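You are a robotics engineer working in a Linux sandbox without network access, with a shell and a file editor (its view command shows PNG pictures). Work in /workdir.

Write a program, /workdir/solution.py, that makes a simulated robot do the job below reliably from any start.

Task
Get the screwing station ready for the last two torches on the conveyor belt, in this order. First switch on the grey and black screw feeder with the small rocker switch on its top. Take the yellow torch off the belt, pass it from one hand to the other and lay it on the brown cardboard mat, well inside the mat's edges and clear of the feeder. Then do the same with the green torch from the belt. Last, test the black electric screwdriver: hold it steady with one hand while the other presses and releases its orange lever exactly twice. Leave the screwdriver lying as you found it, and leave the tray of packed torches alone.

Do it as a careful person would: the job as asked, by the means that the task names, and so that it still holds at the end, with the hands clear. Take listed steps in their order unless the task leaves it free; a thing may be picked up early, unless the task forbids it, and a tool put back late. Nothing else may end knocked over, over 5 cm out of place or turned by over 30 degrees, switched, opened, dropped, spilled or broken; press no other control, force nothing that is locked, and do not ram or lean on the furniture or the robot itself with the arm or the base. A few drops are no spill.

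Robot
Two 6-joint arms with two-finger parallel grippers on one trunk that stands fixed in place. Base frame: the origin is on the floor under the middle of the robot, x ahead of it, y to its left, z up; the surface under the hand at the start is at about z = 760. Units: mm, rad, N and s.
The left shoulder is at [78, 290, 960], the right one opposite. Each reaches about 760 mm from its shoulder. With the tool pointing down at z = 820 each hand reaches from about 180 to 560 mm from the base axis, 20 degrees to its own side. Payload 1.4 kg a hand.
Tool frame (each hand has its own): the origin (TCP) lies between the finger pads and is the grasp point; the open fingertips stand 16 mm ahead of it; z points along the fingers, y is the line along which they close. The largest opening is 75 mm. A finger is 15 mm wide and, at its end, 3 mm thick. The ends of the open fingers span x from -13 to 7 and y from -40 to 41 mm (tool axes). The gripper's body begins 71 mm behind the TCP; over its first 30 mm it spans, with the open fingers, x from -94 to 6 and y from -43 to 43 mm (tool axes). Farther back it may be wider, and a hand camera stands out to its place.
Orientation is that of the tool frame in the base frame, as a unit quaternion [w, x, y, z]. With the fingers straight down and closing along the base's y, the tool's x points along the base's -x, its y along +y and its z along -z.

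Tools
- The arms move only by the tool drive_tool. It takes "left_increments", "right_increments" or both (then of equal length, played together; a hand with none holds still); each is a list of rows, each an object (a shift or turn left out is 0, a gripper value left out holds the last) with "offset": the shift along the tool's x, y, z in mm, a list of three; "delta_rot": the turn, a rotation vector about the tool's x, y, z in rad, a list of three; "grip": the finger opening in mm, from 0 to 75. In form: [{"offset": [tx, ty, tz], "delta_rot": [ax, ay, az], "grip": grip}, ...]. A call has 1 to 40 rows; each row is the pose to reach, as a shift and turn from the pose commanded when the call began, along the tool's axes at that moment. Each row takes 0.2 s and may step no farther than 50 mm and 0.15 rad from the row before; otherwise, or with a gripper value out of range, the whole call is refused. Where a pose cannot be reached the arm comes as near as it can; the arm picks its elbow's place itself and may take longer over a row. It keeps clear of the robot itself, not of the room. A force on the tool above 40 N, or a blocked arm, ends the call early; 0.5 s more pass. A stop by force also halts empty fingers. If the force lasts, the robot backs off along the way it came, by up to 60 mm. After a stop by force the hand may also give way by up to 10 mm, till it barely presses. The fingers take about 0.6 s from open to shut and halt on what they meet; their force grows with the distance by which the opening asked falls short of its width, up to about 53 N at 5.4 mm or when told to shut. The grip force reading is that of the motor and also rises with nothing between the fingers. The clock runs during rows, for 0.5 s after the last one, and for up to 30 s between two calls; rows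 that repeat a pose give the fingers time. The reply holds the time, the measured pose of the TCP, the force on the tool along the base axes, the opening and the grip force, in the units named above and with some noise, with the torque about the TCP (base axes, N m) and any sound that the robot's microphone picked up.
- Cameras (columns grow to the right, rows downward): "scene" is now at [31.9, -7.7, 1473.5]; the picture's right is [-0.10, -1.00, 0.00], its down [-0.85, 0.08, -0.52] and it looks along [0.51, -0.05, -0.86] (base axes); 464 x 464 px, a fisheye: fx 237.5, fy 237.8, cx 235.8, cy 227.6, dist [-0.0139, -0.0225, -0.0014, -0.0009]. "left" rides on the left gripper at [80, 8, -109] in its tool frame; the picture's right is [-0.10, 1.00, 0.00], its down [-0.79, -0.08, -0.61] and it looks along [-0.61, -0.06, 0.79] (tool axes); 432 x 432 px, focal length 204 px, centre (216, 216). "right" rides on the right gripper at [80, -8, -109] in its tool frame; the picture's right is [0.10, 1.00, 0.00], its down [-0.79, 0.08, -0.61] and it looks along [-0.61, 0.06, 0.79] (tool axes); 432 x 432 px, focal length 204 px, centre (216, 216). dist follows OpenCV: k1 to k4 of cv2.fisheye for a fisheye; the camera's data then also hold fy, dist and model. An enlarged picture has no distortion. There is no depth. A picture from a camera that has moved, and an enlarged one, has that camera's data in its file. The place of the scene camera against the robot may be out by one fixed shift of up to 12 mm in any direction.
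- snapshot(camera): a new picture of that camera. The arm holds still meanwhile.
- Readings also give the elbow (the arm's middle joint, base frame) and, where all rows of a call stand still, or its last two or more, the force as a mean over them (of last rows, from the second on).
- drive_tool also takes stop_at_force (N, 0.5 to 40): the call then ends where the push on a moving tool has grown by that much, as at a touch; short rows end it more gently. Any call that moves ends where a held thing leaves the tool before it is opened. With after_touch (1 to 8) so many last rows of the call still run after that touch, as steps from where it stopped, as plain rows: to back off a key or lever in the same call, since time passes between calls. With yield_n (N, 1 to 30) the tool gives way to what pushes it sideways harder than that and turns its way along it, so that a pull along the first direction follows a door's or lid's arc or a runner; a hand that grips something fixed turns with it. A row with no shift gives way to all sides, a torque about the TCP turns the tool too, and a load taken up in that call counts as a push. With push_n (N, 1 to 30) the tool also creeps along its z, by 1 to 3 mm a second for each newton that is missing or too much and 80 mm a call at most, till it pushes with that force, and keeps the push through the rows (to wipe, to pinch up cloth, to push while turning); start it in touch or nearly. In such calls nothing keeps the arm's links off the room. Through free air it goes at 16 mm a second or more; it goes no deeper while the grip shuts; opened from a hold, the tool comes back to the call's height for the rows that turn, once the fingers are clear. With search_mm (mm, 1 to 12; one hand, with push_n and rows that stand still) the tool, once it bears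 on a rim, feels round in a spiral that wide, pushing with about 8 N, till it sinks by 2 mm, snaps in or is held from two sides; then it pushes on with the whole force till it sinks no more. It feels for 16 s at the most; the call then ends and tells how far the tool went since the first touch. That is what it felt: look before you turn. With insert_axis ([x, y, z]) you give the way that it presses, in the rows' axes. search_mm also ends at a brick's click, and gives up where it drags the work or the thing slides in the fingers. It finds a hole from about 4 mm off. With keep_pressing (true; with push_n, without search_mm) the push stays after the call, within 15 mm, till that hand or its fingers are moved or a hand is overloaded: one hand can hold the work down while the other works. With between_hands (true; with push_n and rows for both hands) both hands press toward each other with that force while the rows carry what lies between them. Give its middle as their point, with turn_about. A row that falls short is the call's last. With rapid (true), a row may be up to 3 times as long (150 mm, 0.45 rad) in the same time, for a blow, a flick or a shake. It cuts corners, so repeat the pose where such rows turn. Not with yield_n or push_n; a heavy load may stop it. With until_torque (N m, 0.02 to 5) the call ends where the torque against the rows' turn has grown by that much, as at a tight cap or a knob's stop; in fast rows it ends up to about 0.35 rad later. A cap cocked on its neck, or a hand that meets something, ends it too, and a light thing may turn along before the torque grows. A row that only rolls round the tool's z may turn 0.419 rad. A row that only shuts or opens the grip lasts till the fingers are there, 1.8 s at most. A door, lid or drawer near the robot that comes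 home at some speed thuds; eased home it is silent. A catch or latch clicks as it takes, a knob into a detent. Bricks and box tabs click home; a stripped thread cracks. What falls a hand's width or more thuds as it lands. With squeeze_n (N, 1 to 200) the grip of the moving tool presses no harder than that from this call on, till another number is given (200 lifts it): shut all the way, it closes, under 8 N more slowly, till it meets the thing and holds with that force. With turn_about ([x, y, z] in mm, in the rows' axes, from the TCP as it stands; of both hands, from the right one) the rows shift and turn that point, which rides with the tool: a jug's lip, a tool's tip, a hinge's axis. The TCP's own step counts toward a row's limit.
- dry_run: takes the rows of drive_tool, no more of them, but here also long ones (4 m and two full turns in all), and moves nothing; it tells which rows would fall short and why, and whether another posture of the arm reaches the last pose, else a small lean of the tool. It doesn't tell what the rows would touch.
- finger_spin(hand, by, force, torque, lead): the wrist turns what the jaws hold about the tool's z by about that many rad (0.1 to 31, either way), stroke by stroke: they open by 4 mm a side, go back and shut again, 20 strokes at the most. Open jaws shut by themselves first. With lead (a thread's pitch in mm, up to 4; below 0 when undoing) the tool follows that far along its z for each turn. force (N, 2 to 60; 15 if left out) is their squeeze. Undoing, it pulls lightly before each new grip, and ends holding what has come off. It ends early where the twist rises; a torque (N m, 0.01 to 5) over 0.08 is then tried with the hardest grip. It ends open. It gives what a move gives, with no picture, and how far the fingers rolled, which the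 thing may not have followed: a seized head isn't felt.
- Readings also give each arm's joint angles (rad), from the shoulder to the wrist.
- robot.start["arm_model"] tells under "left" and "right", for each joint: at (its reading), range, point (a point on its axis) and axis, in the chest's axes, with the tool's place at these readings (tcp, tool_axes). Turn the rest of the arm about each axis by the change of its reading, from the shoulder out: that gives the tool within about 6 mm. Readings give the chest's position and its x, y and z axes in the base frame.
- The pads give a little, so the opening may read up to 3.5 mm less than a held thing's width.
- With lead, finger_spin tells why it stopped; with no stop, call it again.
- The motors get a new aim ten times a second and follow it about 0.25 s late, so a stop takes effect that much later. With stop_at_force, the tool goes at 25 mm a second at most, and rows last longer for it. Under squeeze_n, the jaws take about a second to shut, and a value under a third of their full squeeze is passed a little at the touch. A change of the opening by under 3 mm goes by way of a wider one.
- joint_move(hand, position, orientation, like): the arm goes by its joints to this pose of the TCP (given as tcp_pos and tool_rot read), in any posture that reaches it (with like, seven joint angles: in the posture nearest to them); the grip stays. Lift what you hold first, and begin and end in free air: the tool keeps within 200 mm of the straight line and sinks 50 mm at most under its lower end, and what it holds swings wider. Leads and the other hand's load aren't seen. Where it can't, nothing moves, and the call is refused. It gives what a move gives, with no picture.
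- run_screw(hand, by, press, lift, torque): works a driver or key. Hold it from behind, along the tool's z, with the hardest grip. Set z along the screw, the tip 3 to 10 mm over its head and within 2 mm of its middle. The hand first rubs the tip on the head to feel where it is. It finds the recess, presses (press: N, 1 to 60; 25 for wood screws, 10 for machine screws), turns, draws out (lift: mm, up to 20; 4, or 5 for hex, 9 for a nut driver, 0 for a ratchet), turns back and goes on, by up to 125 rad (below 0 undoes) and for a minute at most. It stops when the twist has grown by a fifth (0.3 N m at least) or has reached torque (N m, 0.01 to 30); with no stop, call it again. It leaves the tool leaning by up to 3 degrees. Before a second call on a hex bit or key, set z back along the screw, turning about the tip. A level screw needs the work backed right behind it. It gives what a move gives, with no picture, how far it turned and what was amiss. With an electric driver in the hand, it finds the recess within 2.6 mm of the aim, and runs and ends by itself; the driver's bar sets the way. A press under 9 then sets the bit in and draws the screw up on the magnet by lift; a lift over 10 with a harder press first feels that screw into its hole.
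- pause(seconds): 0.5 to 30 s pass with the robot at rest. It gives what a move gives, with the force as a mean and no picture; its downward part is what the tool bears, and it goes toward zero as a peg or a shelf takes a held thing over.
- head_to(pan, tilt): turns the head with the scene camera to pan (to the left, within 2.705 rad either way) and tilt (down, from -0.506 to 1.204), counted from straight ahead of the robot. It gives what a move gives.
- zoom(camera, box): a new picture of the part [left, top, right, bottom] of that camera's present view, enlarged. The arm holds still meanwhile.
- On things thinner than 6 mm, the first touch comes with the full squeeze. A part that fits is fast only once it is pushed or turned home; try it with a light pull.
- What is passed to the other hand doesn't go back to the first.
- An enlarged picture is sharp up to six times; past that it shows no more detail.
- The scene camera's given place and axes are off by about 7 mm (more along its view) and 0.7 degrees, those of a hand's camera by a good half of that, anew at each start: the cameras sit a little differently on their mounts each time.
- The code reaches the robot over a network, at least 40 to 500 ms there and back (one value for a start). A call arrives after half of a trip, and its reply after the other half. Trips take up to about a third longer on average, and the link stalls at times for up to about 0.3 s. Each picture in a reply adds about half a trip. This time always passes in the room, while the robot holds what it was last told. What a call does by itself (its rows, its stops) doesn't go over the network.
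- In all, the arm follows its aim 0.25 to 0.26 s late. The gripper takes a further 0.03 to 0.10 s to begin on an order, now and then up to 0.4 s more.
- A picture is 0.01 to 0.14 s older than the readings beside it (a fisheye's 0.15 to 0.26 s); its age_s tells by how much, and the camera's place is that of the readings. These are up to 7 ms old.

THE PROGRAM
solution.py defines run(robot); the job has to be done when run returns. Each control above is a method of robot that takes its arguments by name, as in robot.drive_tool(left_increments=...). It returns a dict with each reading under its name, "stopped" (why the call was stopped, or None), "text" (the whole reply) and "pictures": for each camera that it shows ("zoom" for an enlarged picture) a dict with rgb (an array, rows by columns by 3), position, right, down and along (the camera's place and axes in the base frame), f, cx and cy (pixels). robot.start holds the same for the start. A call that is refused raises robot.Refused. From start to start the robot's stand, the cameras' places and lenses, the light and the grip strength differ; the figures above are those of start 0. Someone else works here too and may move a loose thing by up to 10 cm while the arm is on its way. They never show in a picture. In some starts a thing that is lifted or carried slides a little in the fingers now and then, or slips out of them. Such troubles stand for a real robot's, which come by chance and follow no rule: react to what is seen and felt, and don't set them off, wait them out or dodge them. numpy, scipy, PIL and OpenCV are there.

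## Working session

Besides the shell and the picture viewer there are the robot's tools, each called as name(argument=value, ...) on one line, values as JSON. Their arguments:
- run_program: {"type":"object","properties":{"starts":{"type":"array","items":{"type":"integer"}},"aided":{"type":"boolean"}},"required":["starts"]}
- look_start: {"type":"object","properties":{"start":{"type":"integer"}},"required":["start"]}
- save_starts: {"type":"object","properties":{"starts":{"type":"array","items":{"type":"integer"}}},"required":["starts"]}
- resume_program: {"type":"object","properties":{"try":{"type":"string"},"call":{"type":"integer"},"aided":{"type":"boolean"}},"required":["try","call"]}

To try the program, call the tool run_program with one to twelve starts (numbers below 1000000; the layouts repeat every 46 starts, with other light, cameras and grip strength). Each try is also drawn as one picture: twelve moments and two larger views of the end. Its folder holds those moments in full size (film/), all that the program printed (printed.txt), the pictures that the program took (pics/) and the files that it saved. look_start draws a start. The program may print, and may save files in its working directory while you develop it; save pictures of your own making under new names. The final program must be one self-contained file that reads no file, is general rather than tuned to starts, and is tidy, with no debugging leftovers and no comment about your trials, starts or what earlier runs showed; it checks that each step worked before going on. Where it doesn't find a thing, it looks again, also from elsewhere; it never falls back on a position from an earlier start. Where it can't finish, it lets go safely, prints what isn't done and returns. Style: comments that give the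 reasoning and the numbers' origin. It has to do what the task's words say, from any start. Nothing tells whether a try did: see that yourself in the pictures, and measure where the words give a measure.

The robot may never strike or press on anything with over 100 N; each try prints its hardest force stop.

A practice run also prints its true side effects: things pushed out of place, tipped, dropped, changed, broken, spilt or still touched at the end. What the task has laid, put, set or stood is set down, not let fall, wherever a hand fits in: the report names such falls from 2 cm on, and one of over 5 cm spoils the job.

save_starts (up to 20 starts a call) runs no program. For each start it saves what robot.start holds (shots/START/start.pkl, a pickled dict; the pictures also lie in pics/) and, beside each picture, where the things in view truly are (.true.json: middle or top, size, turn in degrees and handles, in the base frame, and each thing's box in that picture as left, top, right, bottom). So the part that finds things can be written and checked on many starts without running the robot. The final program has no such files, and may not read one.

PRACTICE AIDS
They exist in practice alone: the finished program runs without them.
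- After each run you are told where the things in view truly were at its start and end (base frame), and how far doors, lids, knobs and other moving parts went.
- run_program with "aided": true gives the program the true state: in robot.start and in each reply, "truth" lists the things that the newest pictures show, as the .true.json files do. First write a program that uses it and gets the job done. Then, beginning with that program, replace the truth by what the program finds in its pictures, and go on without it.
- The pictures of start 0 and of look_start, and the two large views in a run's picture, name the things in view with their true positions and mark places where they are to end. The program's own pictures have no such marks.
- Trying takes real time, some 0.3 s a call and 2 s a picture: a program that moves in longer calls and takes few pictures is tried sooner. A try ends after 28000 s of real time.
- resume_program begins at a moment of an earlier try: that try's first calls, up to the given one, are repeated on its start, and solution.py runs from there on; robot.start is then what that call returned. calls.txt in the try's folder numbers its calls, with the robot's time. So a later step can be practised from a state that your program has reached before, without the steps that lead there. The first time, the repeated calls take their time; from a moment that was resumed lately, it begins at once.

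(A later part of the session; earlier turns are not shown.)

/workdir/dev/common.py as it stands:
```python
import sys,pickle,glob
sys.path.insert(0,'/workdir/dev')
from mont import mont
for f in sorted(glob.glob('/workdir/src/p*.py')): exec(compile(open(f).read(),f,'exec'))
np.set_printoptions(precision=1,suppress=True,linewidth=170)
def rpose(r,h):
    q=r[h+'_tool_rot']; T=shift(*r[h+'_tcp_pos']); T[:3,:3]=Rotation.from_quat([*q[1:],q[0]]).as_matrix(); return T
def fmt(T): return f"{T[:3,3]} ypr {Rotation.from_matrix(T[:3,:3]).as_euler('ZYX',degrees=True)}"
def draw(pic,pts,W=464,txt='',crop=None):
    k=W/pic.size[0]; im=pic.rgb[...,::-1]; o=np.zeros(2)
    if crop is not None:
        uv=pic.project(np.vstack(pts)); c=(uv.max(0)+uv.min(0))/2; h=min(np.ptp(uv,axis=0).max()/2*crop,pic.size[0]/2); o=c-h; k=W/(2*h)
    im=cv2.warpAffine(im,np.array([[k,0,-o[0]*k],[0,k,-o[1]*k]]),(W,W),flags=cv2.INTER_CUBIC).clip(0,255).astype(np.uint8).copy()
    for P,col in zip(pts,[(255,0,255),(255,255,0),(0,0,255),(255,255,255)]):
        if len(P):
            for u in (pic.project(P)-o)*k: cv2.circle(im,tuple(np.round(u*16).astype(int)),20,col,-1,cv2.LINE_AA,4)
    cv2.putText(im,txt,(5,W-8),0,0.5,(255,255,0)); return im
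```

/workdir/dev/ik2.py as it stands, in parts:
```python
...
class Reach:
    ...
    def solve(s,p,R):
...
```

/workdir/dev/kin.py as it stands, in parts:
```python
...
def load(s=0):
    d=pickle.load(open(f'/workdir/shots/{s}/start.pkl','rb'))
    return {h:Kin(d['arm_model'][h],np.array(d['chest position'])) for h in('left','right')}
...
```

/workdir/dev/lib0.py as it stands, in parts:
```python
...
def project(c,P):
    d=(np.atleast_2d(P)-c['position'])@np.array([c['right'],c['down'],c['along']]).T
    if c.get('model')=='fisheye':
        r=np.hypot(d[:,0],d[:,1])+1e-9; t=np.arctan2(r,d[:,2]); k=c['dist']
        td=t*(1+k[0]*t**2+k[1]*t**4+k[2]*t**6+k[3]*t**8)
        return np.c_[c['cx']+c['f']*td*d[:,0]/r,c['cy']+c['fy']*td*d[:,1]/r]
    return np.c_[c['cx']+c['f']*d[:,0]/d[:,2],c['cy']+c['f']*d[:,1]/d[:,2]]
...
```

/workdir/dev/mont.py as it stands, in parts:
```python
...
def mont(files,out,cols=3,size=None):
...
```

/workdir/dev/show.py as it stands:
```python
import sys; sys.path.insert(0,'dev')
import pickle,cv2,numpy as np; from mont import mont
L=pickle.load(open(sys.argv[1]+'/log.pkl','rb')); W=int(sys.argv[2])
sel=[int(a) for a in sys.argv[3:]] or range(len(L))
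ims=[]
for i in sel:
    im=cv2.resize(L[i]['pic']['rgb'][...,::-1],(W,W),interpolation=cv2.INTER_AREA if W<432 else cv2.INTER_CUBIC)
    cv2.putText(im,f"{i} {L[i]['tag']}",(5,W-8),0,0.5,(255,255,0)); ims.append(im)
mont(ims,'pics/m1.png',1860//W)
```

View /workdir/pics/m1.png

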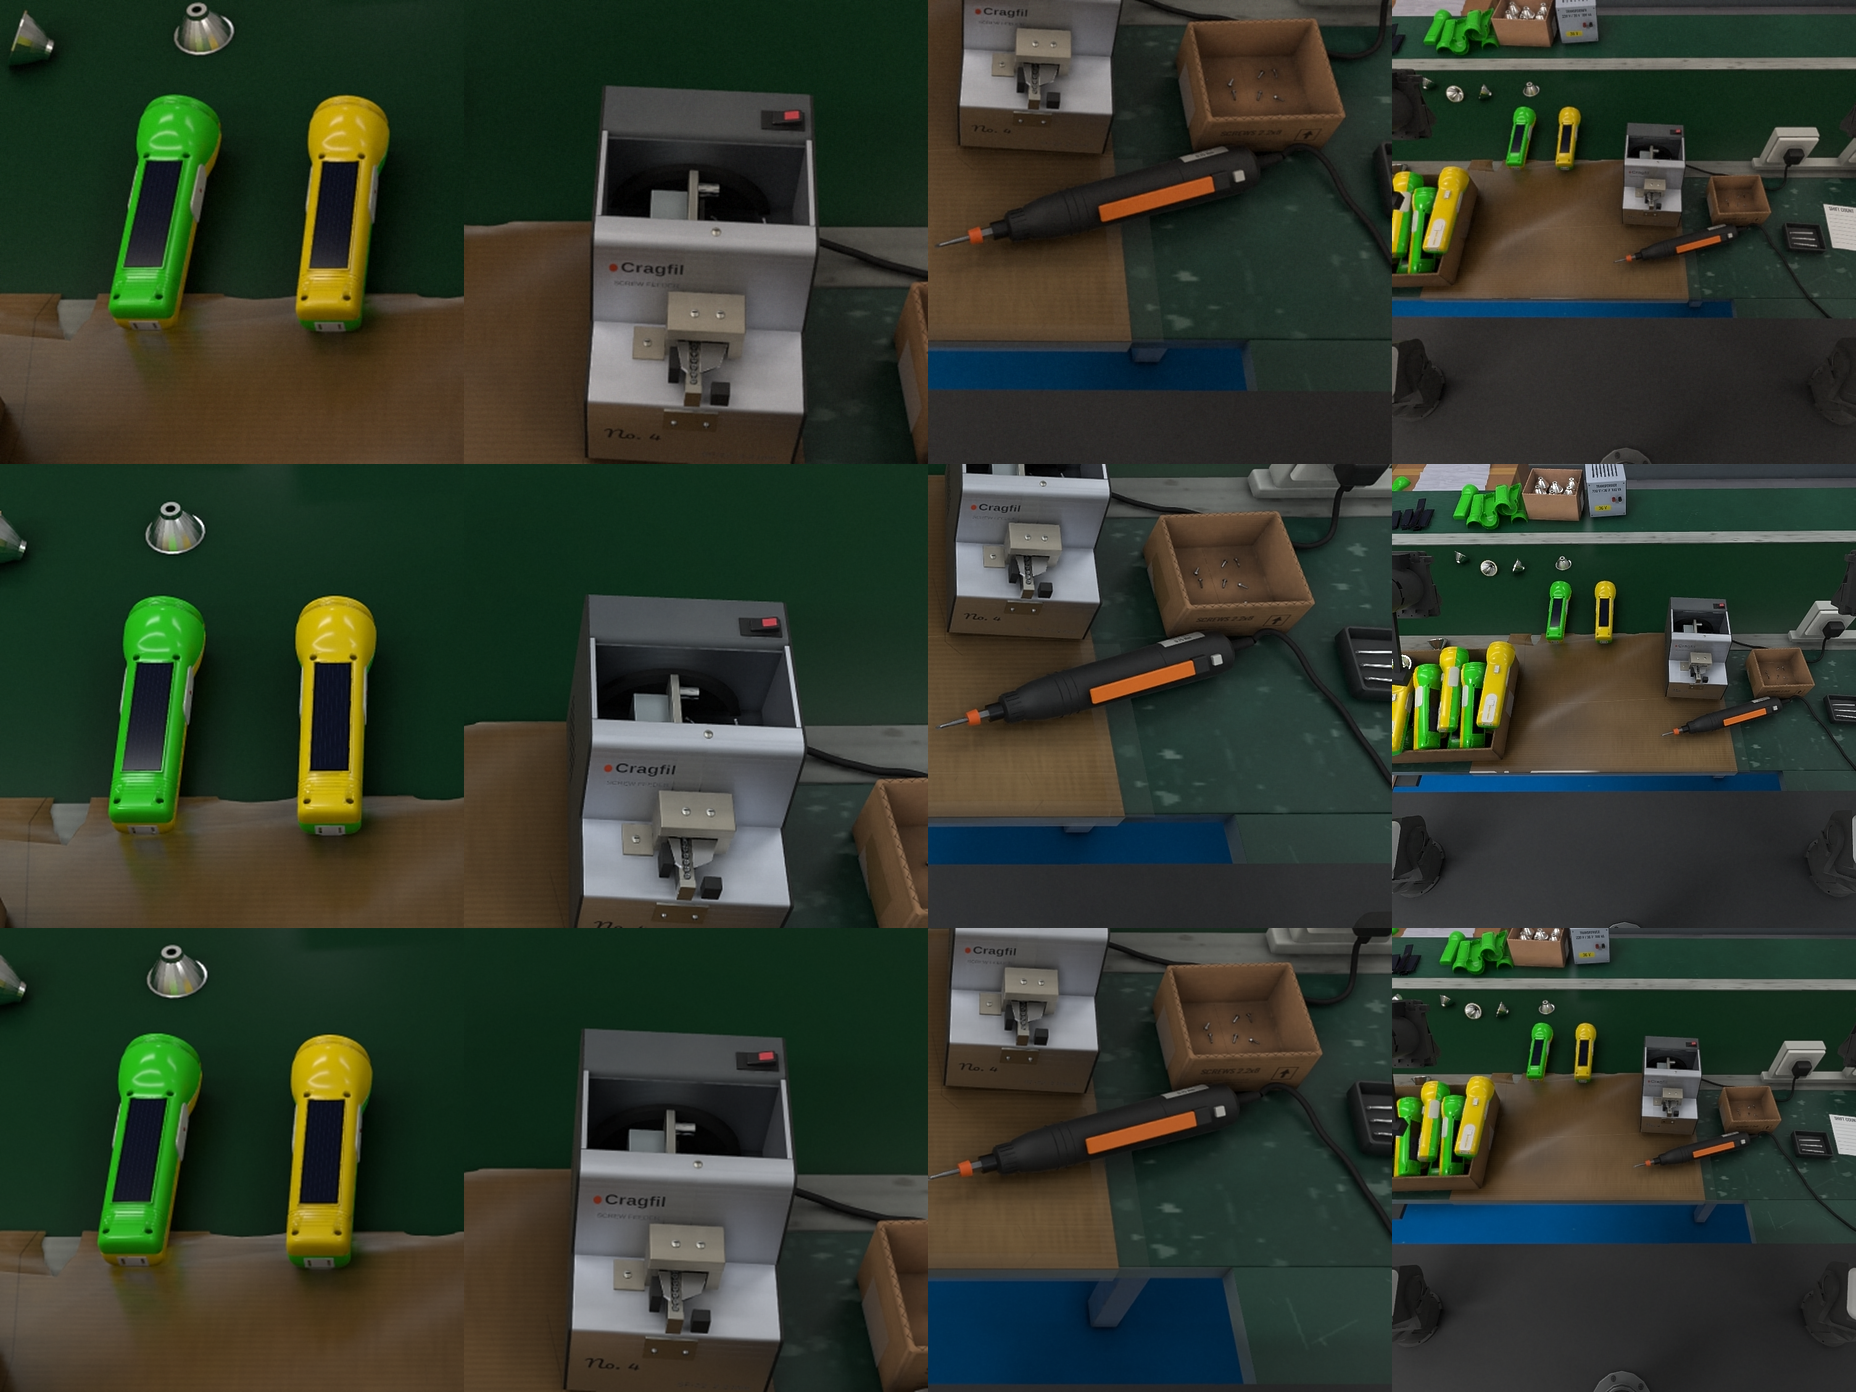

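```bash
cd /workdir && cat > src/p1_geom.py <<'E'
import itertools

import cv2
import numpy as np
from scipy import ndimage
from scipy.spatial.transform import Rotation

BENCH_Z = 760.0  # given with the task; belt and mat lie within 2 mm of it


class Trouble(Exception):
    """A step did not work; the caller lets go, looks again and may repeat it."""


# ------------------------------------------------------------------ geometry
# A pose is a 4 x 4 matrix. Lengths are in mm, angles in degrees.

def unit(v):
    return np.asarray(v, float) / np.linalg.norm(v, axis=-1, keepdims=True)


def shift(x=0.0, y=0.0, z=0.0):
    pose = np.eye(4)
    pose[:3, 3] = x, y, z
    return pose


def twist(offset, rotation):
    pose = shift(*offset)
    pose[:3, :3] = cv2.Rodrigues(np.asarray(rotation, float))[0]
    return pose


def turn(axis, degrees):
    return twist((0, 0, 0), np.eye(3)["xyz".index(axis)] * np.radians(degrees))


def tilted(pitch):
    """The tool with its fingers down, then swung forward (to +x) by pitch."""
    return turn("y", 180 - pitch)


def rotvec(pose):
    return Rotation.from_matrix(pose[:3, :3]).as_rotvec()


def inv(pose):
    return np.linalg.inv(pose)


def apply(pose, points):
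    return np.asarray(points, float) @ pose[:3, :3].T + pose[:3, 3]


def heading(v):
    return np.degrees(np.arctan2(v[1], v[0]))


def level(pose):
    """The same place and heading, with z straight up."""
    return shift(*pose[:3, 3]) @ turn("z", heading(pose[:3, 0]))


def upright(pose, step=1):
    """The pose rolled about its x, in whole steps, till its z points most nearly up."""
    return pose @ turn("x", step * round(heading((pose[2, 2], -pose[2, 1])) / step))


def gap(a, b):
    """Distance and angle between two poses."""
    step = inv(a) @ b
    return np.linalg.norm(step[:3, 3]), np.degrees(np.linalg.norm(rotvec(step)))


def path_through(poses, mm, degrees):
    """Steps of at most mm and degrees from the first pose through the others."""
    path = []
    for a, b in zip(poses, poses[1:]):
        step = inv(a) @ b
        count = max(1, int(np.ceil(np.max(np.divide(gap(a, b), (mm, degrees))))))
        rotation = rotvec(step)
        path += [a @ twist(step[:3, 3] * t, rotation * t) for t in np.arange(1, count + 1) / count]
    return path


def section(x, half_width, half_height, corner):
    """Points round a cross-section at x: a rectangle with rounded corners."""
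    angles = (np.arange(32) + 0.5) * np.pi / 16
    ring = np.c_[np.cos(angles), np.sin(angles)]
    flats = np.sign(ring) * (half_width - corner, half_height - corner)
    return np.c_[np.full(32, x), flats + corner * ring]


def lathe(*profile):
    """Points of a round part along x, from pairs of x and radius."""
    return np.vstack([section(x, r, r, r) for x, r in profile])


def lattice(*axes):
    return np.array(list(itertools.product(*axes)), float)


class Box:
    """An obstacle that spans xs and ys about a pose and rises top mm over the bench."""

    def __init__(self, pose, xs, ys, top):
        self.inverse = inv(shift(z=-pose[2, 3]) @ level(pose))
        self.low, self.high = np.transpose([xs, ys, (0, BENCH_Z + top)])

    def distance(self, points):
        p = apply(self.inverse, points)
        return np.linalg.norm(p - np.clip(p, self.low, self.high), axis=-1)


E
cat > src/p2_pic.py <<'E'
# ------------------------------------------------------------------ pictures

def plastic(rgb):
    """High on both torch colours, which lack blue; the ratio keeps it high in shade."""
    g, b = rgb[..., 1], rgb[..., 2]
    return 0.3 * (g - b) + 130 * np.clip((g - b) / (g + 10), 0.3, 1)


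def redness(rgb):
    """Over 80 on the lever and on the rocker's mark, under 45 on the mat."""
    return rgb[..., 0] - rgb[..., 1]


def colours(rgb):
    """Masks by colour. They rest on ratios, which hold under any brightness.

    Red over green is about 0.3 on green, 1.15 on yellow, 1.45 on cardboard and over 2
    on orange and red; of these two only orange has clearly more green than blue.
    """
    r, g, b = np.moveaxis(rgb, -1, 0)
    vivid = (g - b > 45) & (g - b > 0.55 * g)
    warm = (r - g > 50) & (r > 1.75 * g)
    return {"green": vivid & (r < 0.75 * g),
            "yellow": vivid & (r >= 0.75 * g) & (r < 1.4 * g),
            "orange": warm & (g - b >= 0.15 * (r - g)),
            "red": warm & (g - b < 0.15 * (r - g)),
            "brown": ~warm & ~vivid & (r > 1.12 * g) & (r > 1.3 * b) & (r > 30),
            "dark": (r < 75) & (g < 75) & ~vivid}


def patches(mask, least):
    """The mask of each connected patch of at least so many cells, largest first."""
    labels, _ = ndimage.label(mask)
    sizes = np.bincount(labels.ravel())
    return [labels == i for i in np.argsort(-sizes) if i and sizes[i] >= least]


class Picture:
    """A picture with its camera, whose stated place is put right by correction."""

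    def __init__(self, data, correction=(0, 0, 0)):
        self.rgb = cv2.GaussianBlur(data["rgb"].astype(np.float32), (0, 0), 0.7)
        self.size = np.array(self.rgb.shape[1::-1])
        self.eye = np.add(data["position"], correction)
        self.pose = shift(*self.eye)
        self.pose[:3, :3] = np.transpose([data["right"], data["down"], data["along"]])
        self.f = data["f"]
        self.centre = np.array([data["cx"], data["cy"]]) - 0.5  # as array indices
        self.dist = data.get("dist")
        self.fingers = []  # outlines of the robot's own fingers, which hide things

    def depth(self, points):
        return np.maximum((points - self.eye) @ self.pose[:3, 2], 5)

    def project(self, points):
        p = apply(inv(self.pose), points)
        if self.dist is None:
            return self.centre + self.f * p[..., :2] / np.maximum(p[..., 2:], 5)
        r = np.linalg.norm(p[..., :2], axis=-1, keepdims=True) + 1e-9
        angle = np.arctan2(r, p[..., 2:])
        angle *= np.polyval([*self.dist[::-1], 1], angle ** 2)
        return self.centre + self.f * angle * p[..., :2] / r

    def rays(self, pixels):
        """Rays through pixels of a picture without distortion."""
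        return (pixels - self.centre) / self.f @ self.pose[:3, :2].T + self.pose[:3, 2]

    def colour_at(self, points):
        """The colours seen at an array (rows by columns) of points; black out of view."""
        return cv2.remap(self.rgb, self.project(points).astype(np.float32), None, cv2.INTER_LINEAR)

    def shows(self, pixels):
        shown = np.all((pixels >= 2) & (pixels < self.size - 3), axis=-1)
        for finger in self.fingers:
            shown &= ~finger.covers(pixels, 3)
        return shown

    def box_round(self, points, margin):
        """A square to enlarge, margin mm wider than the points; at most six times."""
        pixels = self.project(points)
        half = np.ptp(pixels, axis=0).max() / 2 + margin * self.f / self.depth(points).mean()
        half = int(np.clip(half, self.size[0] / 12, self.size[0] / 2))
        middle = np.clip((pixels.min(0) + pixels.max(0)) / 2, half, self.size - half).astype(int)
        return [*(middle - half).tolist(), *(middle + half).tolist()]


class Hull:
    """The outline of a convex part in a picture."""

    def __init__(self, pic, pose, points):
        pixels = pic.project(apply(pose, points))
        order = cv2.convexHull(pixels.astype(np.float32), returnPoints=False).ravel()
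        self.points, self.pixels = points[order], pixels[order]
        self.depths = pic.depth(apply(pose, self.points))
        sides = np.roll(self.pixels, -1, 0) - self.pixels
        self.lengths = np.linalg.norm(sides, axis=1) + 1e-9
        self.normals = sides[:, ::-1] * (1, -1) / self.lengths[:, None]

    def covers(self, pixels, margin):
        return (pixels @ self.normals.T - np.sum(self.pixels * self.normals, 1)).max(1) < margin

    def edge(self, count):
        """Points of the part evenly spread over its outline, and the outward normals."""
        ends = np.cumsum(self.lengths)
        along = (np.arange(count) + 0.5) / count * ends[-1]
        i = np.searchsorted(ends, along)
        j = (i + 1) % len(ends)
        t = 1 - (ends[i] - along) / self.lengths[i]
        t = t * self.depths[i] / (t * self.depths[i] + (1 - t) * self.depths[j])  # perspective
        return self.points[i] + t[:, None] * (self.points[j] - self.points[i]), self.normals[i]


def sample(field, pixels):
    return ndimage.map_coordinates(field, [pixels[..., 1], pixels[..., 0]], order=1, mode="nearest")


def find_edges(field, pixels, normals, span):
    """How far along each normal the field falls most steeply, and how steeply."""
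    steps = np.arange(-span - 2, span + 2.1, 0.5)
    profile = sample(field, pixels[:, None] + steps[:, None] * normals[:, None])
    fall, steps = profile[:, :-4] - profile[:, 4:], steps[2:-2]
    best = 1 + np.argmax((fall * np.exp(-0.5 * (steps / span) ** 2))[:, 1:-1], axis=1)
    before, peak, after = (fall[np.arange(len(best)), best + k] for k in (-1, 0, 1))
    fine = 0.25 * (after - before) / np.maximum(2 * peak - before - after, 1e-3)
    return steps[best] + np.clip(fine, -0.5, 0.5), peak


def align(pic, thing, pose, reach):
    """Shift a thing's model across the view, by up to reach mm, onto its colour."""
    points, normals = thing.outline(pic, pose)
    points = apply(pose, points)
    scale = pic.f / pic.depth(points).mean()
    field = cv2.GaussianBlur(thing.field(pic.rgb), (0, 0), 1.5 * scale)
    shifts = lattice(*[np.arange(-reach, reach + 1, 1.5)] * 2)
    pixels = pic.project(points) + scale * shifts[:, None]
    fall = sample(field, pixels - 2 * scale * normals) - sample(field, pixels + 2 * scale * normals)
    return shift(*pic.pose[:3, :2] @ shifts[np.argmax(fall.sum(1))]) @ pose


def fit(pic, thing, guess, spread, reach=0):
    """Move a thing's model until its outline lies on the edges of its colour.

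    spread tells how far the guess may be off (mm along and degrees about the thing's
    axes); it settles what the picture leaves open. With reach, a coarse search comes
    first. Gives the pose and the share of the outline that was found there.
    """
    field = thing.field(pic.rgb)
    pose = align(pic, thing, guess, reach) if reach else guess
    stiffness = 1 / np.r_[spread[:3], np.radians(spread[3:])] ** 2
    grain = max(0.7, thing.GRAIN * pic.f / pic.depth(pose[:3, 3]))  # pixels
    for span in grain * np.array([14, 11, 8, 8, 5, 5, 4]):
        points, normals = thing.outline(pic, pose)
        shown = pic.shows(pic.project(apply(pose, points)))
        if shown.sum() < 20:
            return pose, 0.0
        points, normals = points[shown], normals[shown]
        pixels = pic.project(apply(pose, points))
        offsets, falls = find_edges(field, pixels, normals, span)
        edges = pixels + offsets[:, None] * normals
        trust = np.clip(falls / 10 - 0.5, 0, 1)  # noise alone falls by less than 5
        nudges = [twist(d[:3], d[3:]) for d in 1e-3 * np.eye(6)]
        for _ in range(4):
            miss, *others = (np.sum((edges - pic.project(apply(pose @ n, points))) * normals, 1)
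                             for n in [np.eye(4), *nudges])
            slopes = (miss - np.array(others)) / 1e-3
            # Stray edges fade out. Neighbours share their errors, so all count as 30.
            weights = trust / (1 + (miss / (0.3 * span)) ** 2) ** 2 * 30 / len(miss) / grain ** 2
            back = inv(pose) @ guess
            step = np.linalg.solve(
                (slopes * weights) @ slopes.T + np.diag(stiffness),
                slopes @ (weights * miss) + stiffness * np.r_[back[:3, 3], rotvec(back)])
            pose = pose @ twist(step[:3], step[3:])
    return pose, np.mean((np.abs(miss) < 2.5 * grain) & (trust > 0.3))


E
python3 - <<'E'
import pickle,json,numpy as np
L=pickle.load(open('runs/008_start4/log.pkl','rb'))
for i in (3,4,7): print({k:(np.round(v,3).tolist() if k!='model' else v) for k,v in L[i]['pic'].items() if k!='rgb'})
for k in('screwdriver lever','electric screwdriver','screwdriver bit'): print(L[0]['truth'][k])
print([ (k,v.get('centre'),v.get('size'),v.get('turn')) for k,v in L[-1]['truth'].items() if 'tray' in k or 'switch' in k or 'box' in k])
d=pickle.load(open('shots/0/start.pkl','rb')); print(d['arm_model']['right']['range'], d.keys())
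E
python3 dev/show.py runs/008_start4 620 26 27 31
```

```text
{'position': [396.0, -168.8, 1003.3], 'right': [-0.088, 0.995, -0.043], 'down': [0.4, 0.075, 0.914], 'along': [0.912, 0.063, -0.404], 'f': 204.0, 'cx': 216.0, 'cy': 216.0, 'age_s': 0.031}
{'position': [396.0, -168.8, 1003.3], 'right': [-0.088, 0.995, -0.043], 'down': [0.4, 0.075, 0.914], 'along': [0.912, 0.063, -0.404], 'f': 1224.3, 'cx': 216.0, 'cy': 456.0, 'age_s': 0.034}
{'position': [38.4, -0.1, 1479.9], 'right': [-0.001, -1.0, 0.0], 'down': [-0.814, 0.001, -0.582], 'along': [0.582, -0.001, -0.814], 'f': 1730.9, 'cx': -135.9, 'cy': 370.0, 'age_s': 0.198}
{'name': 'screwdriver lever', 'centre': [314.0, -196.0, 799.0], 'moves': 'turns', 'axis': [-0.78, -0.21, -0.59], 'pivot': [328.0, -244.0, 798.0], 'now': -0.0, 'shut_open': [0.0, 4.0]}
{'name': 'electric screwdriver', 'centre': [326.0, -193.0, 782.0], 'size': [40.0, 42.0, 234.0], 'yaw': -165.0, 'tilt': 90, 'foot_top_z': [752.0, 811.0]}
{'name': 'screwdriver bit', 'centre': [293.0, -65.0, 781.0], 'moves': 'turns', 'axis': [-0.26, 0.97, 0.01], 'pivot': [282.0, -24.0, 781.0], 'now': -0.0, 'shut_open': [0.0, 360.0]}
[('bit box', [340.0, -425.0, 771.0], [75.0, 60.0, 22.0], None), ('torch switch', [340.0, 545.0, 891.0], None, None), ('screw box', [420.0, -293.0, 790.0], [110.0, 95.0, 60.0], None), ('feeder power switch', [521.0, -157.0, 904.0], None, None), ('cardboard tray', [348.0, 499.0, 795.0], [405.0, 226.0, 68.0], None), ('direction switch', [334.0, -264.0, 795.0], None, None)]
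[[-2.58309, 3.01942], [-1.53589, 2.05949], [0.0, 0.0], [0.03491, 3.05433], [-1.53589, 1.53589], [0.03491, 3.10669], [-2.05949, 2.05949]] dict_keys(['stopped', 'text', 't', 'left_tcp_pos', 'left_tool_rot', 'left_wrist_force', 'left_moment', 'left_opening', 'left_gripper_force', 'left_joint angles', 'left_elbow', 'right_tcp_pos', 'right_tool_rot', 'right_wrist_force', 'right_moment', 'right_opening', 'right_gripper_force', 'right_joint angles', 'right_elbow', 'chest position', 'chest axes', 'head pan, tilt', 'pictures', 'arm_model'])
```

View /workdir/pics/m1.png

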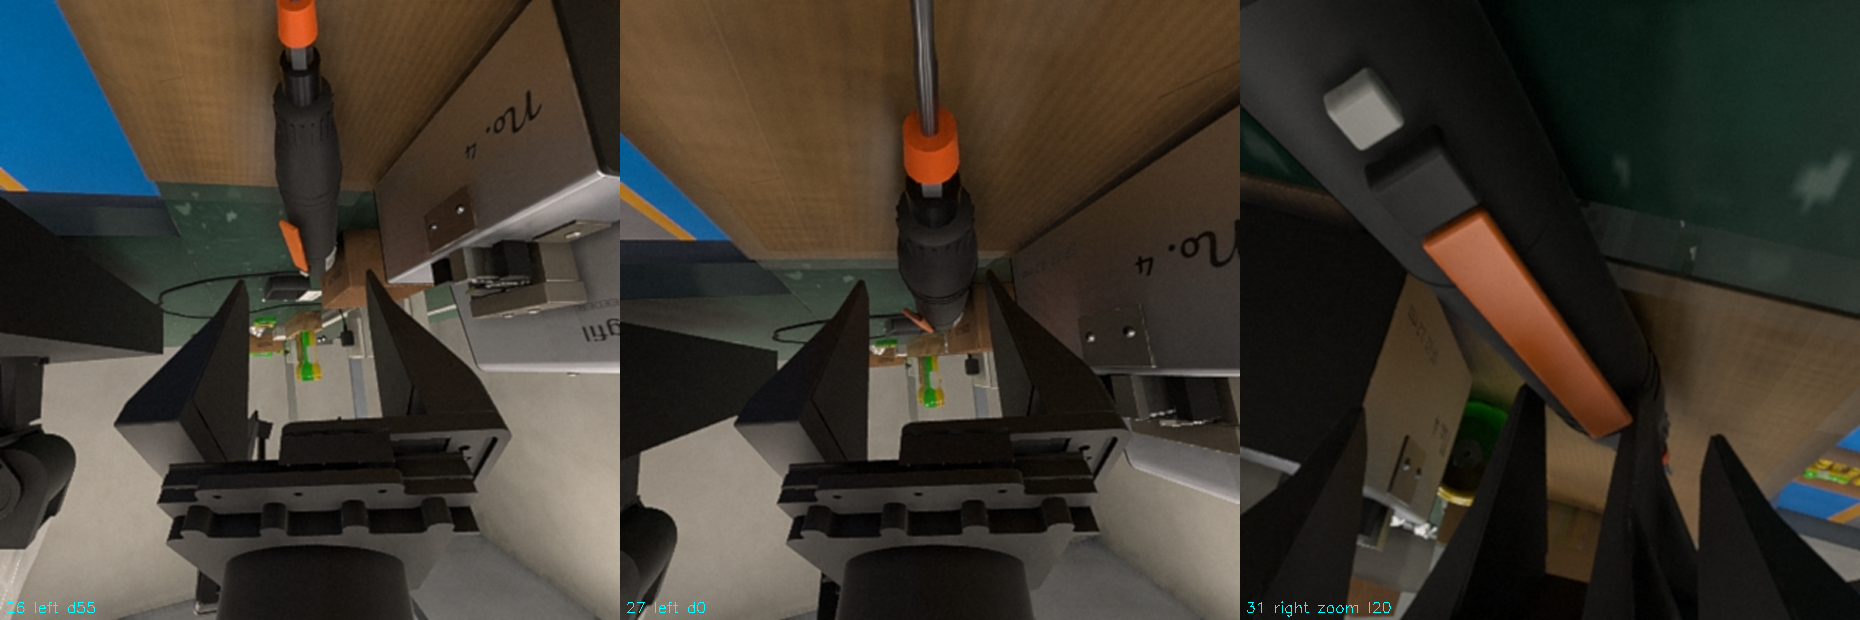

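```bash
cd /workdir && cat > src/p3_things.py <<'E'
# ------------------------------------------------------------------ things
# Their shapes and sizes are measured from enlarged pictures of them. Where they lie is
# never assumed: pose is where the scene camera last saw them.

class Torch:
    """Axes: origin in the middle, x towards the head, z out through the solar panel.

    The half with the panel has the colour that names the torch, the rest has the other.
    """

    BODY = np.vstack([section(-84, 15, 15, 10), section(-79, 20, 20, 10), section(32, 20, 18, 10)])
    HEAD = lathe((30, 19), (40, 23.3), (50, 26.4), (60, 27.5), (76, 27.5), (84, 26))
    PANEL = lattice((-54, 31), (-12, 12), (18,))
    BALLS = np.array([(x, 0, 0, 28 if x > 40 else 22) for x in range(-64, 65, 25)], float)
    LYING = shift(z=BENCH_Z + 23) @ turn("y", -3)  # the thick head raises its end
    GRAIN = 0.55  # how exact the model is, mm
    field = staticmethod(plastic)

    def __init__(self, colour, underside):
        self.name = colour + " torch"
        self.colour, self.underside = colour, underside
        self.pose = None
        self.taker = None  # the arm that it has been passed to

    def outline(self, pic, pose):
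        """Points of the model on its edges, and the picture directions out of the plastic."""
        body, head, panel = (Hull(pic, pose, part) for part in (self.BODY, self.HEAD, self.PANEL))
        edges = []
        for part, other in ((body, head), (head, body)):
            points, normals = part.edge(70)
            x, y, z = points.T
            plug, lamps = (x < -60) & (abs(y) < 12) & (z < 0), (abs(x - 12) < 24) & (abs(z) < 12)
            keep = ~(plug | lamps | other.covers(pic.project(apply(pose, points)), 1))
            edges.append((points[keep], normals[keep]))
        eye = apply(inv(pose), pic.eye)
        if eye[2] - 18 > 0.15 * np.linalg.norm(eye):  # the panel is not seen edge on
            points, normals = panel.edge(60)
            keep = (eye[0] < 60) | ~head.covers(pic.project(apply(pose, points)), 2)
            edges.append((points[keep], -normals[keep]))
        return [np.vstack(column) for column in zip(*edges)]

    def likeness(self, pic, pose):
        """The share of spots facing the camera that have the colour they should have."""
        angles = np.radians([-160, -130, -90, -50, -20, 20, 50, 90, 130, 160])
        spots = [((x, 27 * y, 27 * z), (0, y, z)) for x in (56, 74)
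                 for y, z in zip(np.cos(angles), np.sin(angles))]
        spots += [((x, 17 * y, 16 * z), unit((0, y, z)))
                  for x, y, z in lattice((-66, -45, -25), (-1, 1), (-1, 1))]
        names = [self.colour if point[2] > 0 else self.underside for point, _ in spots]
        spots += [((x, 0, 18), (0, 0, 1)) for x in (-40, -20, 0, 20)]
        names += ["dark"] * 4
        points, normals = (np.array(column, float) for column in zip(*spots))
        facing = np.sum(unit(apply(inv(pose), pic.eye) - points) * normals, 1) > 0.3
        points = apply(pose, points)
        seen = colours(pic.colour_at(points[None])[0])
        right = np.array([seen[name][i] for i, name in enumerate(names)])
        facing &= pic.shows(pic.project(points))
        return right[facing].mean() if facing.any() else 0.0

    def boxes(self):
        return [Box(self.pose, (-84, 35), (-21, 21), 44), Box(self.pose, (35, 84), (-28, 28), 56)]


class Feeder:
    """Axes: origin on the rocker's red mark, x to the back, y along the rocker to its pivot."""

    name = "feeder's switch"
    MARK = lattice((-3.5, 3.5), (-3.7, 3.7), (-0.5, 0))
    MARK_Z = BENCH_Z + 148
    GRAIN = 0.12
    field = staticmethod(redness)
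    pose = None

    def outline(self, pic, pose):
        return Hull(pic, pose, self.MARK).edge(60)

    def boxes(self):
        return [Box(self.pose, (-104, 23), (-13, 112), 148),
                Box(self.pose, (-156, -104), (-13, 112), 82),  # the step in front
                Box(self.pose, (-156, -104), (25, 75), 117)]  # the screw guide on it


class Screwdriver:
    """Axes: origin on its axis under the lever's middle, x to the bit, z through the lever."""

    name = "screwdriver"
    LEVER = np.vstack([lattice((-44,), (-6.5, 6.5), (19, 22)), lattice((44,), (-6.5, 6.5), (21, 24))])
    RING = lathe((128, 5.5), (138, 5.5))
    AXIS_Z = BENCH_Z + 22
    GRAIN = 0.35
    field = staticmethod(redness)
    pose = None

    def outline(self, pic, pose):
        edges = [Hull(pic, pose, self.LEVER).edge(90)]
        if unit(apply(inv(pose), pic.eye) - (133, 0, 0))[0] > -0.8:  # else the body hides the ring
            edges.append(Hull(pic, pose, self.RING).edge(45))
        return [np.vstack(column) for column in zip(*edges)]

    def boxes(self):
        return [Box(self.pose, (-140, 117), (-22, 22), 46), Box(self.pose, (117, 176), (-6, 6), 28)]


# ------------------------------------------------------------------ the bench from above

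CELL = 2  # mm; GRID covers all that the hands can reach
GRID = np.moveaxis(np.mgrid[130:790:CELL, -520:520:CELL], 0, -1).astype(float)
ON_BENCH = (10, 10, 1, 5, 1, 10)  # spread for a thing that is known to lie flat


class Overview:
    """Two overlapping pictures of the scene camera, of the bench's left and right half."""

    def __init__(self, left, right):
        self.left, self.right = left, right

    def picture_of(self, pose):
        return self.left if pose[1, 3] > 0 else self.right

    def plan(self, z):
        """The colours over GRID; true to scale for whatever lies at height z."""
        points = np.insert(GRID, 2, z, axis=2)
        return np.where(GRID[..., 1:] > 0, self.left.colour_at(points), self.right.colour_at(points))

    def torch_cells(self, z):
        seen = colours(self.plan(z))
        return ndimage.binary_fill_holes(ndimage.binary_closing(seen["yellow"] | seen["green"]))

    def find_mat(self):
        """For each cell, how far it lies inside the largest brown area."""
        brown = ndimage.binary_opening(colours(self.plan(BENCH_Z))["brown"], iterations=2)
        brown = ndimage.binary_fill_holes(ndimage.binary_closing(brown, iterations=6))  # glare
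        found = patches(brown, (200 / CELL) ** 2)
        return CELL * ndimage.distance_transform_edt(found[0]) if found else None

    def find_tray(self):
        """The largest heap of torches; it is 135 mm high and its tray 15 mm wider."""
        heap = ndimage.binary_closing(self.torch_cells(BENCH_Z + 95), iterations=3)
        for cells in patches(heap, (150 / CELL) ** 2):
            middle, sides, angle = cv2.minAreaRect(GRID[cells].astype(np.float32))
            xs, ys = ((-side / 2 - 15, side / 2 + 15) for side in sides)
            return Box(shift(*middle) @ turn("z", angle), xs, ys, 135)
        return None

    def find_feeder(self):
        """A small red mark at one end of a black rocker, which is darker than its surround."""
        rgb = self.plan(Feeder.MARK_Z)
        grey = rgb.mean(2)
        for cells in patches(colours(rgb)["red"], 4):
            mark = GRID[cells].mean(0)
            away = np.linalg.norm(GRID - mark, axis=2)
            top = np.median(grey[(away > 10) & (away < 14)])
            neutral = np.abs(redness(rgb)) < 0.4 * grey  # the belt is as dark, but green
            rocker = (away < 16) & neutral & (grey < 0.75 * top)
            if cells.sum() > 40 or rocker.sum() < 15:
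                continue
            # The rocker gives the way roughly; the housing's long edges give it exactly.
            rough = unit(GRID[rocker].mean(0) - mark)
            slopes = np.stack([ndimage.gaussian_filter(grey, 1.5, o) for o in ((1, 0), (0, 1))], -1)
            slopes = slopes[np.linalg.norm(GRID - mark - 50 * rough + 50 * rough[::-1] * (1, -1),
                                           axis=2) < 75] @ (1, 1j)
            fine = np.degrees(np.angle(np.sum(slopes ** 4 / (abs(slopes) ** 2 + 1e-6)))) / 4
            return (shift(*mark, Feeder.MARK_Z)
                    @ turn("z", fine + 90 * round((heading(rough) - 90 - fine) / 90)))
        return None

    def find_screwdriver(self):
        """A long orange strip, with a small orange ring in line with it."""
        seen = colours(self.plan(Screwdriver.AXIS_Z))
        rings = [GRID[cells].mean(0) for cells in patches(seen["orange"] | seen["red"], 6)]
        for cells in patches(colours(self.plan(Screwdriver.AXIS_Z + 18))["orange"], 100):
            lever = GRID[cells].mean(0)
            along = np.linalg.svd(GRID[cells] - lever, full_matrices=False)[2][0]
            for ring, way in itertools.product(rings, (along, -along)):
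                pose = shift(*lever, Screwdriver.AXIS_Z) @ turn("z", heading(way))
                x, y, _ = apply(inv(pose), (*ring, 0))
                if abs(x - 133) < 20 and abs(y) < 30:  # y tells how far it has rolled
                    pose = pose @ shift(y=y) @ turn("x", np.degrees(np.arcsin(np.clip(y / 22, -1, 1))))
                    pic = self.picture_of(pose @ shift(45))
                    pose, found = fit(pic, Screwdriver(), pose, (5, 1, 1, 15, 1, 1))
                    if found > 0.7:
                        return pose
        return None

    def find_torches(self, tray):
        """Poses of torch-shaped patches outside the tray."""
        cells = self.torch_cells(BENCH_Z + 30) & (tray.distance(np.insert(GRID, 2, 1, axis=2)) > 0)
        stencil = np.moveaxis(np.mgrid[-100:101:CELL, -100:101:CELL], 0, -1)
        yaws, scores = range(0, 360, 10), []
        for yaw in yaws:
            x, y = np.moveaxis(stencil @ turn("z", yaw)[:2, :2], 2, 0)
            inside = (abs(x) < 86) & (abs(y) < np.interp(x, (30, 55), (21, 28)))
            rim = ndimage.binary_dilation(inside, iterations=5) & ~inside
            scores.append(cv2.filter2D(cells.astype(np.float32), -1, inside / inside.sum()
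                                       - 0.5 * rim / rim.sum(), borderType=cv2.BORDER_CONSTANT))
        score, which, poses = np.max(scores, 0), np.argmax(scores, 0), []
        while score.max() > 0.5:
            cell = np.unravel_index(score.argmax(), score.shape)
            poses.append(shift(*GRID[cell]) @ turn("z", yaws[which[cell]]) @ Torch.LYING)
            score[np.all(abs((GRID - GRID[cell]) @ poses[-1][:2, :2]) < (110, 35), axis=2)] = 0
        return poses

    def recognise(self, torch, patch):
        """How well a patch shows this torch on any of its four sides, and in which pose."""
        pic = self.picture_of(patch)
        guess = max((patch @ turn("x", roll) for roll in (0, 90, 180, 270)),
                    key=lambda pose: torch.likeness(pic, pose))
        on_side = abs(guess[2, 1]) > 0.5
        spread = np.array(ON_BENCH)[[0, 2, 1, 3, 5, 4]] if on_side else ON_BENCH
        pose, _ = fit(pic, torch, guess, spread)
        return torch.likeness(pic, pose), pose


E
cat > dev/t1.py <<'E'
from common import *
import time
ims=[]
for s in range(6):
    L=pickle.load(open(f'runs/007_start{s}/log.pkl','rb')); e=L[-1]; T=e['truth']
    pic=Picture(e['pic']); o=Overview(pic,pic); t=time.time()
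    M=np.array(T['taped cardboard mat']['top'])
    mat=o.find_mat(); tray=o.find_tray(); f=o.find_feeder(); d=o.find_screwdriver()
    print(s,'M',M,'feeder',f is not None and fmt(shift(*-M)@f),'driver',d is not None and fmt(shift(*-M)@d))
    if tray is None: tray=Box(shift(),(0,1),(0,1),1); print('no tray')
    B=[tray]
    for p in o.find_torches(tray):
        for to in(Torch('yellow','green'),Torch('green','yellow')):
            l,q=o.recognise(to,p); print('   ',to.name,round(l,2),fmt(shift(*-M)@q)); to.pose=q
            if l>.7: B+=to.boxes()
    print(time.time()-t)
    for c,p in((Feeder,f),(Screwdriver,d)):
        if p is not None: x=c(); x.pose=p; B+=x.boxes()
    im=o.plan(760); im[(mat>0)&(mat<3)]=255,255,255
    for b in B: dd=b.distance(np.insert(GRID,2,1,axis=2)); im[(dd>0)&(dd<2.2)]=255,0,255
    ims.append(np.ascontiguousarray(im[::-1,::-1,::-1].astype(np.uint8)))
mont(ims,'pics/m1.png',3)
E
cat dev/mont.py; python3 dev/t1.py
```

```text
import sys,cv2,numpy as np
def mont(files,out,cols=3,size=None):
    ims=[cv2.imread(f) if isinstance(f,str) else f for f in files]
    if size: ims=[cv2.resize(i,(size,int(size*i.shape[0]/i.shape[1])),interpolation=cv2.INTER_CUBIC if size>i.shape[1] else cv2.INTER_AREA) for i in ims]
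    h=max(i.shape[0] for i in ims); w=max(i.shape[1] for i in ims)
    rows=(len(ims)+cols-1)//cols
    M=np.zeros((rows*h,cols*w,3),np.uint8)
    for k,i in enumerate(ims):
        M[k//cols*h:k//cols*h+i.shape[0],k%cols*w:k%cols*w+i.shape[1]]=i
    cv2.imwrite(out,M)
if __name__=='__main__':
    mont(sys.argv[4:],sys.argv[1],int(sys.argv[2]),int(sys.argv[3]) or None)
0 M [385. 170. 762.] feeder [ 153. -288.  146.] ypr [85.5  0.   0. ] driver [ -48.3 -309.3   19.8] ypr [105.7   0.1 -46.3]
    yellow torch 1.0 [233.  -21.3  21.5] ypr [ 2.1 -3.1 -1.3]
    green torch 0.86 [242.9 -19.9  22.3] ypr [ -1.1  -3.5 178.5]
    yellow torch 1.0 [245.3 103.1  20.2] ypr [ -0.5  -3.5 177.2]
    green torch 1.0 [245.7 101.8  20.2] ypr [-0.7 -3.1  1.7]
0.6746180057525635
1 M [335. 120. 762.] feeder [ 141. -302.  146.] ypr [85.7  0.   0. ] driver [ -56.3 -324.2   19.8] ypr [105.4   0.2 -47.4]
    yellow torch 1.0 [227.7 -39.   21.8] ypr [-0.2 -3.4 -0.2]
    green torch 1.0 [230.1 -38.1  21.5] ypr [ -0.9  -2.7 177.7]
    yellow torch 0.86 [230.8  81.9  21.7] ypr [ -0.5  -2.9 177.8]
    green torch 0.94 [228.8  80.6  21.9] ypr [ 0.9 -3.2  1.7]
0.564387321472168
2 M [385.  70. 762.] feeder False driver [ -68.9 -307.3   19.9] ypr [105.3   0.1 -40.9]
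    yellow torch 0.94 [204.7 -24.9  21.6] ypr [-1.3 -3.  -2.9]
    green torch 1.0 [206.3 -21.2  21.6] ypr [  0.6  -3.  175. ]
    yellow torch 0.93 [206.6  97.9  21.5] ypr [ -0.1  -3.  176.4]
    green torch 1.0 [205.   96.6  21.6] ypr [ 1.4 -3.4  0. ]
0.5658488273620605
3 M [435. 120. 762.] feeder False driver [ -47.7 -301.9   19.8] ypr [105.4   0.1 -43.1]
    yellow torch 1.0 [234.9 -13.3  21.9] ypr [ 1.3 -3.5 -1. ]
    green torch 0.86 [239.8 -12.   21.8] ypr [ -0.5  -2.6 178.1]
    yellow torch 0.86 [239.5 109.   22. ] ypr [ -0.3  -3.2 177. ]
    green torch 1.0 [236.1 108.1  22.1] ypr [ 0.6 -3.6  0.8]
0.6158874034881592
4 M [385. 120. 762.] feeder [ 134. -282.  146.] ypr [86.1  0.   0. ] driver [ -59.3 -308.6   19.8] ypr [105.9   0.1 -44.2]
    yellow torch 1.0 [216.1 -22.   21.6] ypr [ 1.8 -3.3 -2. ]
    green torch 1.0 [221.2 -20.6  21.6] ypr [ -0.4  -2.6 177.8]
    yellow torch 1.0 [219.7  98.   21.7] ypr [ -0.2  -2.9 178.3]
    green torch 1.0 [216.1  97.6  21.7] ypr [ 1.  -3.4  1.5]
0.658794641494751
5 M [385. 170. 762.] feeder False driver [ -71.4 -302.3   19.9] ypr [105.    0.1 -43.5]
no tray
    yellow torch 0.94 [201.2 -25.   21.3] ypr [-1.6 -3.2 -0.2]
    green torch 1.0 [203.4 -23.1  21.5] ypr [ -1.   -3.4 175.9]
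    yellow torch 0.71 [206.2  98.1  21.6] ypr [ -1.1  -3.  179.7]
    green torch 1.0 [205.5  97.1  21.6] ypr [-0.5 -3.2  2.6]
    yellow torch 0.73 [ 14.4 226.4  20.4] ypr [ 3.3 -3.  -0.6]
    green torch 1.0 [ 14.4 226.3  20.5] ypr [   3.2   -3.  -179.7]
    yellow torch 0.43 [ 36.7 278.5  21. ] ypr [-130.3   -3.1  -86.6]
    green torch 0.43 [ 37.1 279.   21. ] ypr [-130.5   -2.9   92.8]
    yellow torch 0.67 [-26.  290.1  20.9] ypr [ -17.1   -2.9 -179.3]
    green torch 0.53 [-29.5 285.9  20.7] ypr [-13.   -3.   89.8]
    yellow torch 0.45 [-46.9 255.8  21.4] ypr [  11.6   -3.1 -179.5]
    green torch 0.45 [-46.7 255.9  21.3] ypr [ 11.6  -3.2 -90.2]
0.7356181144714355
```

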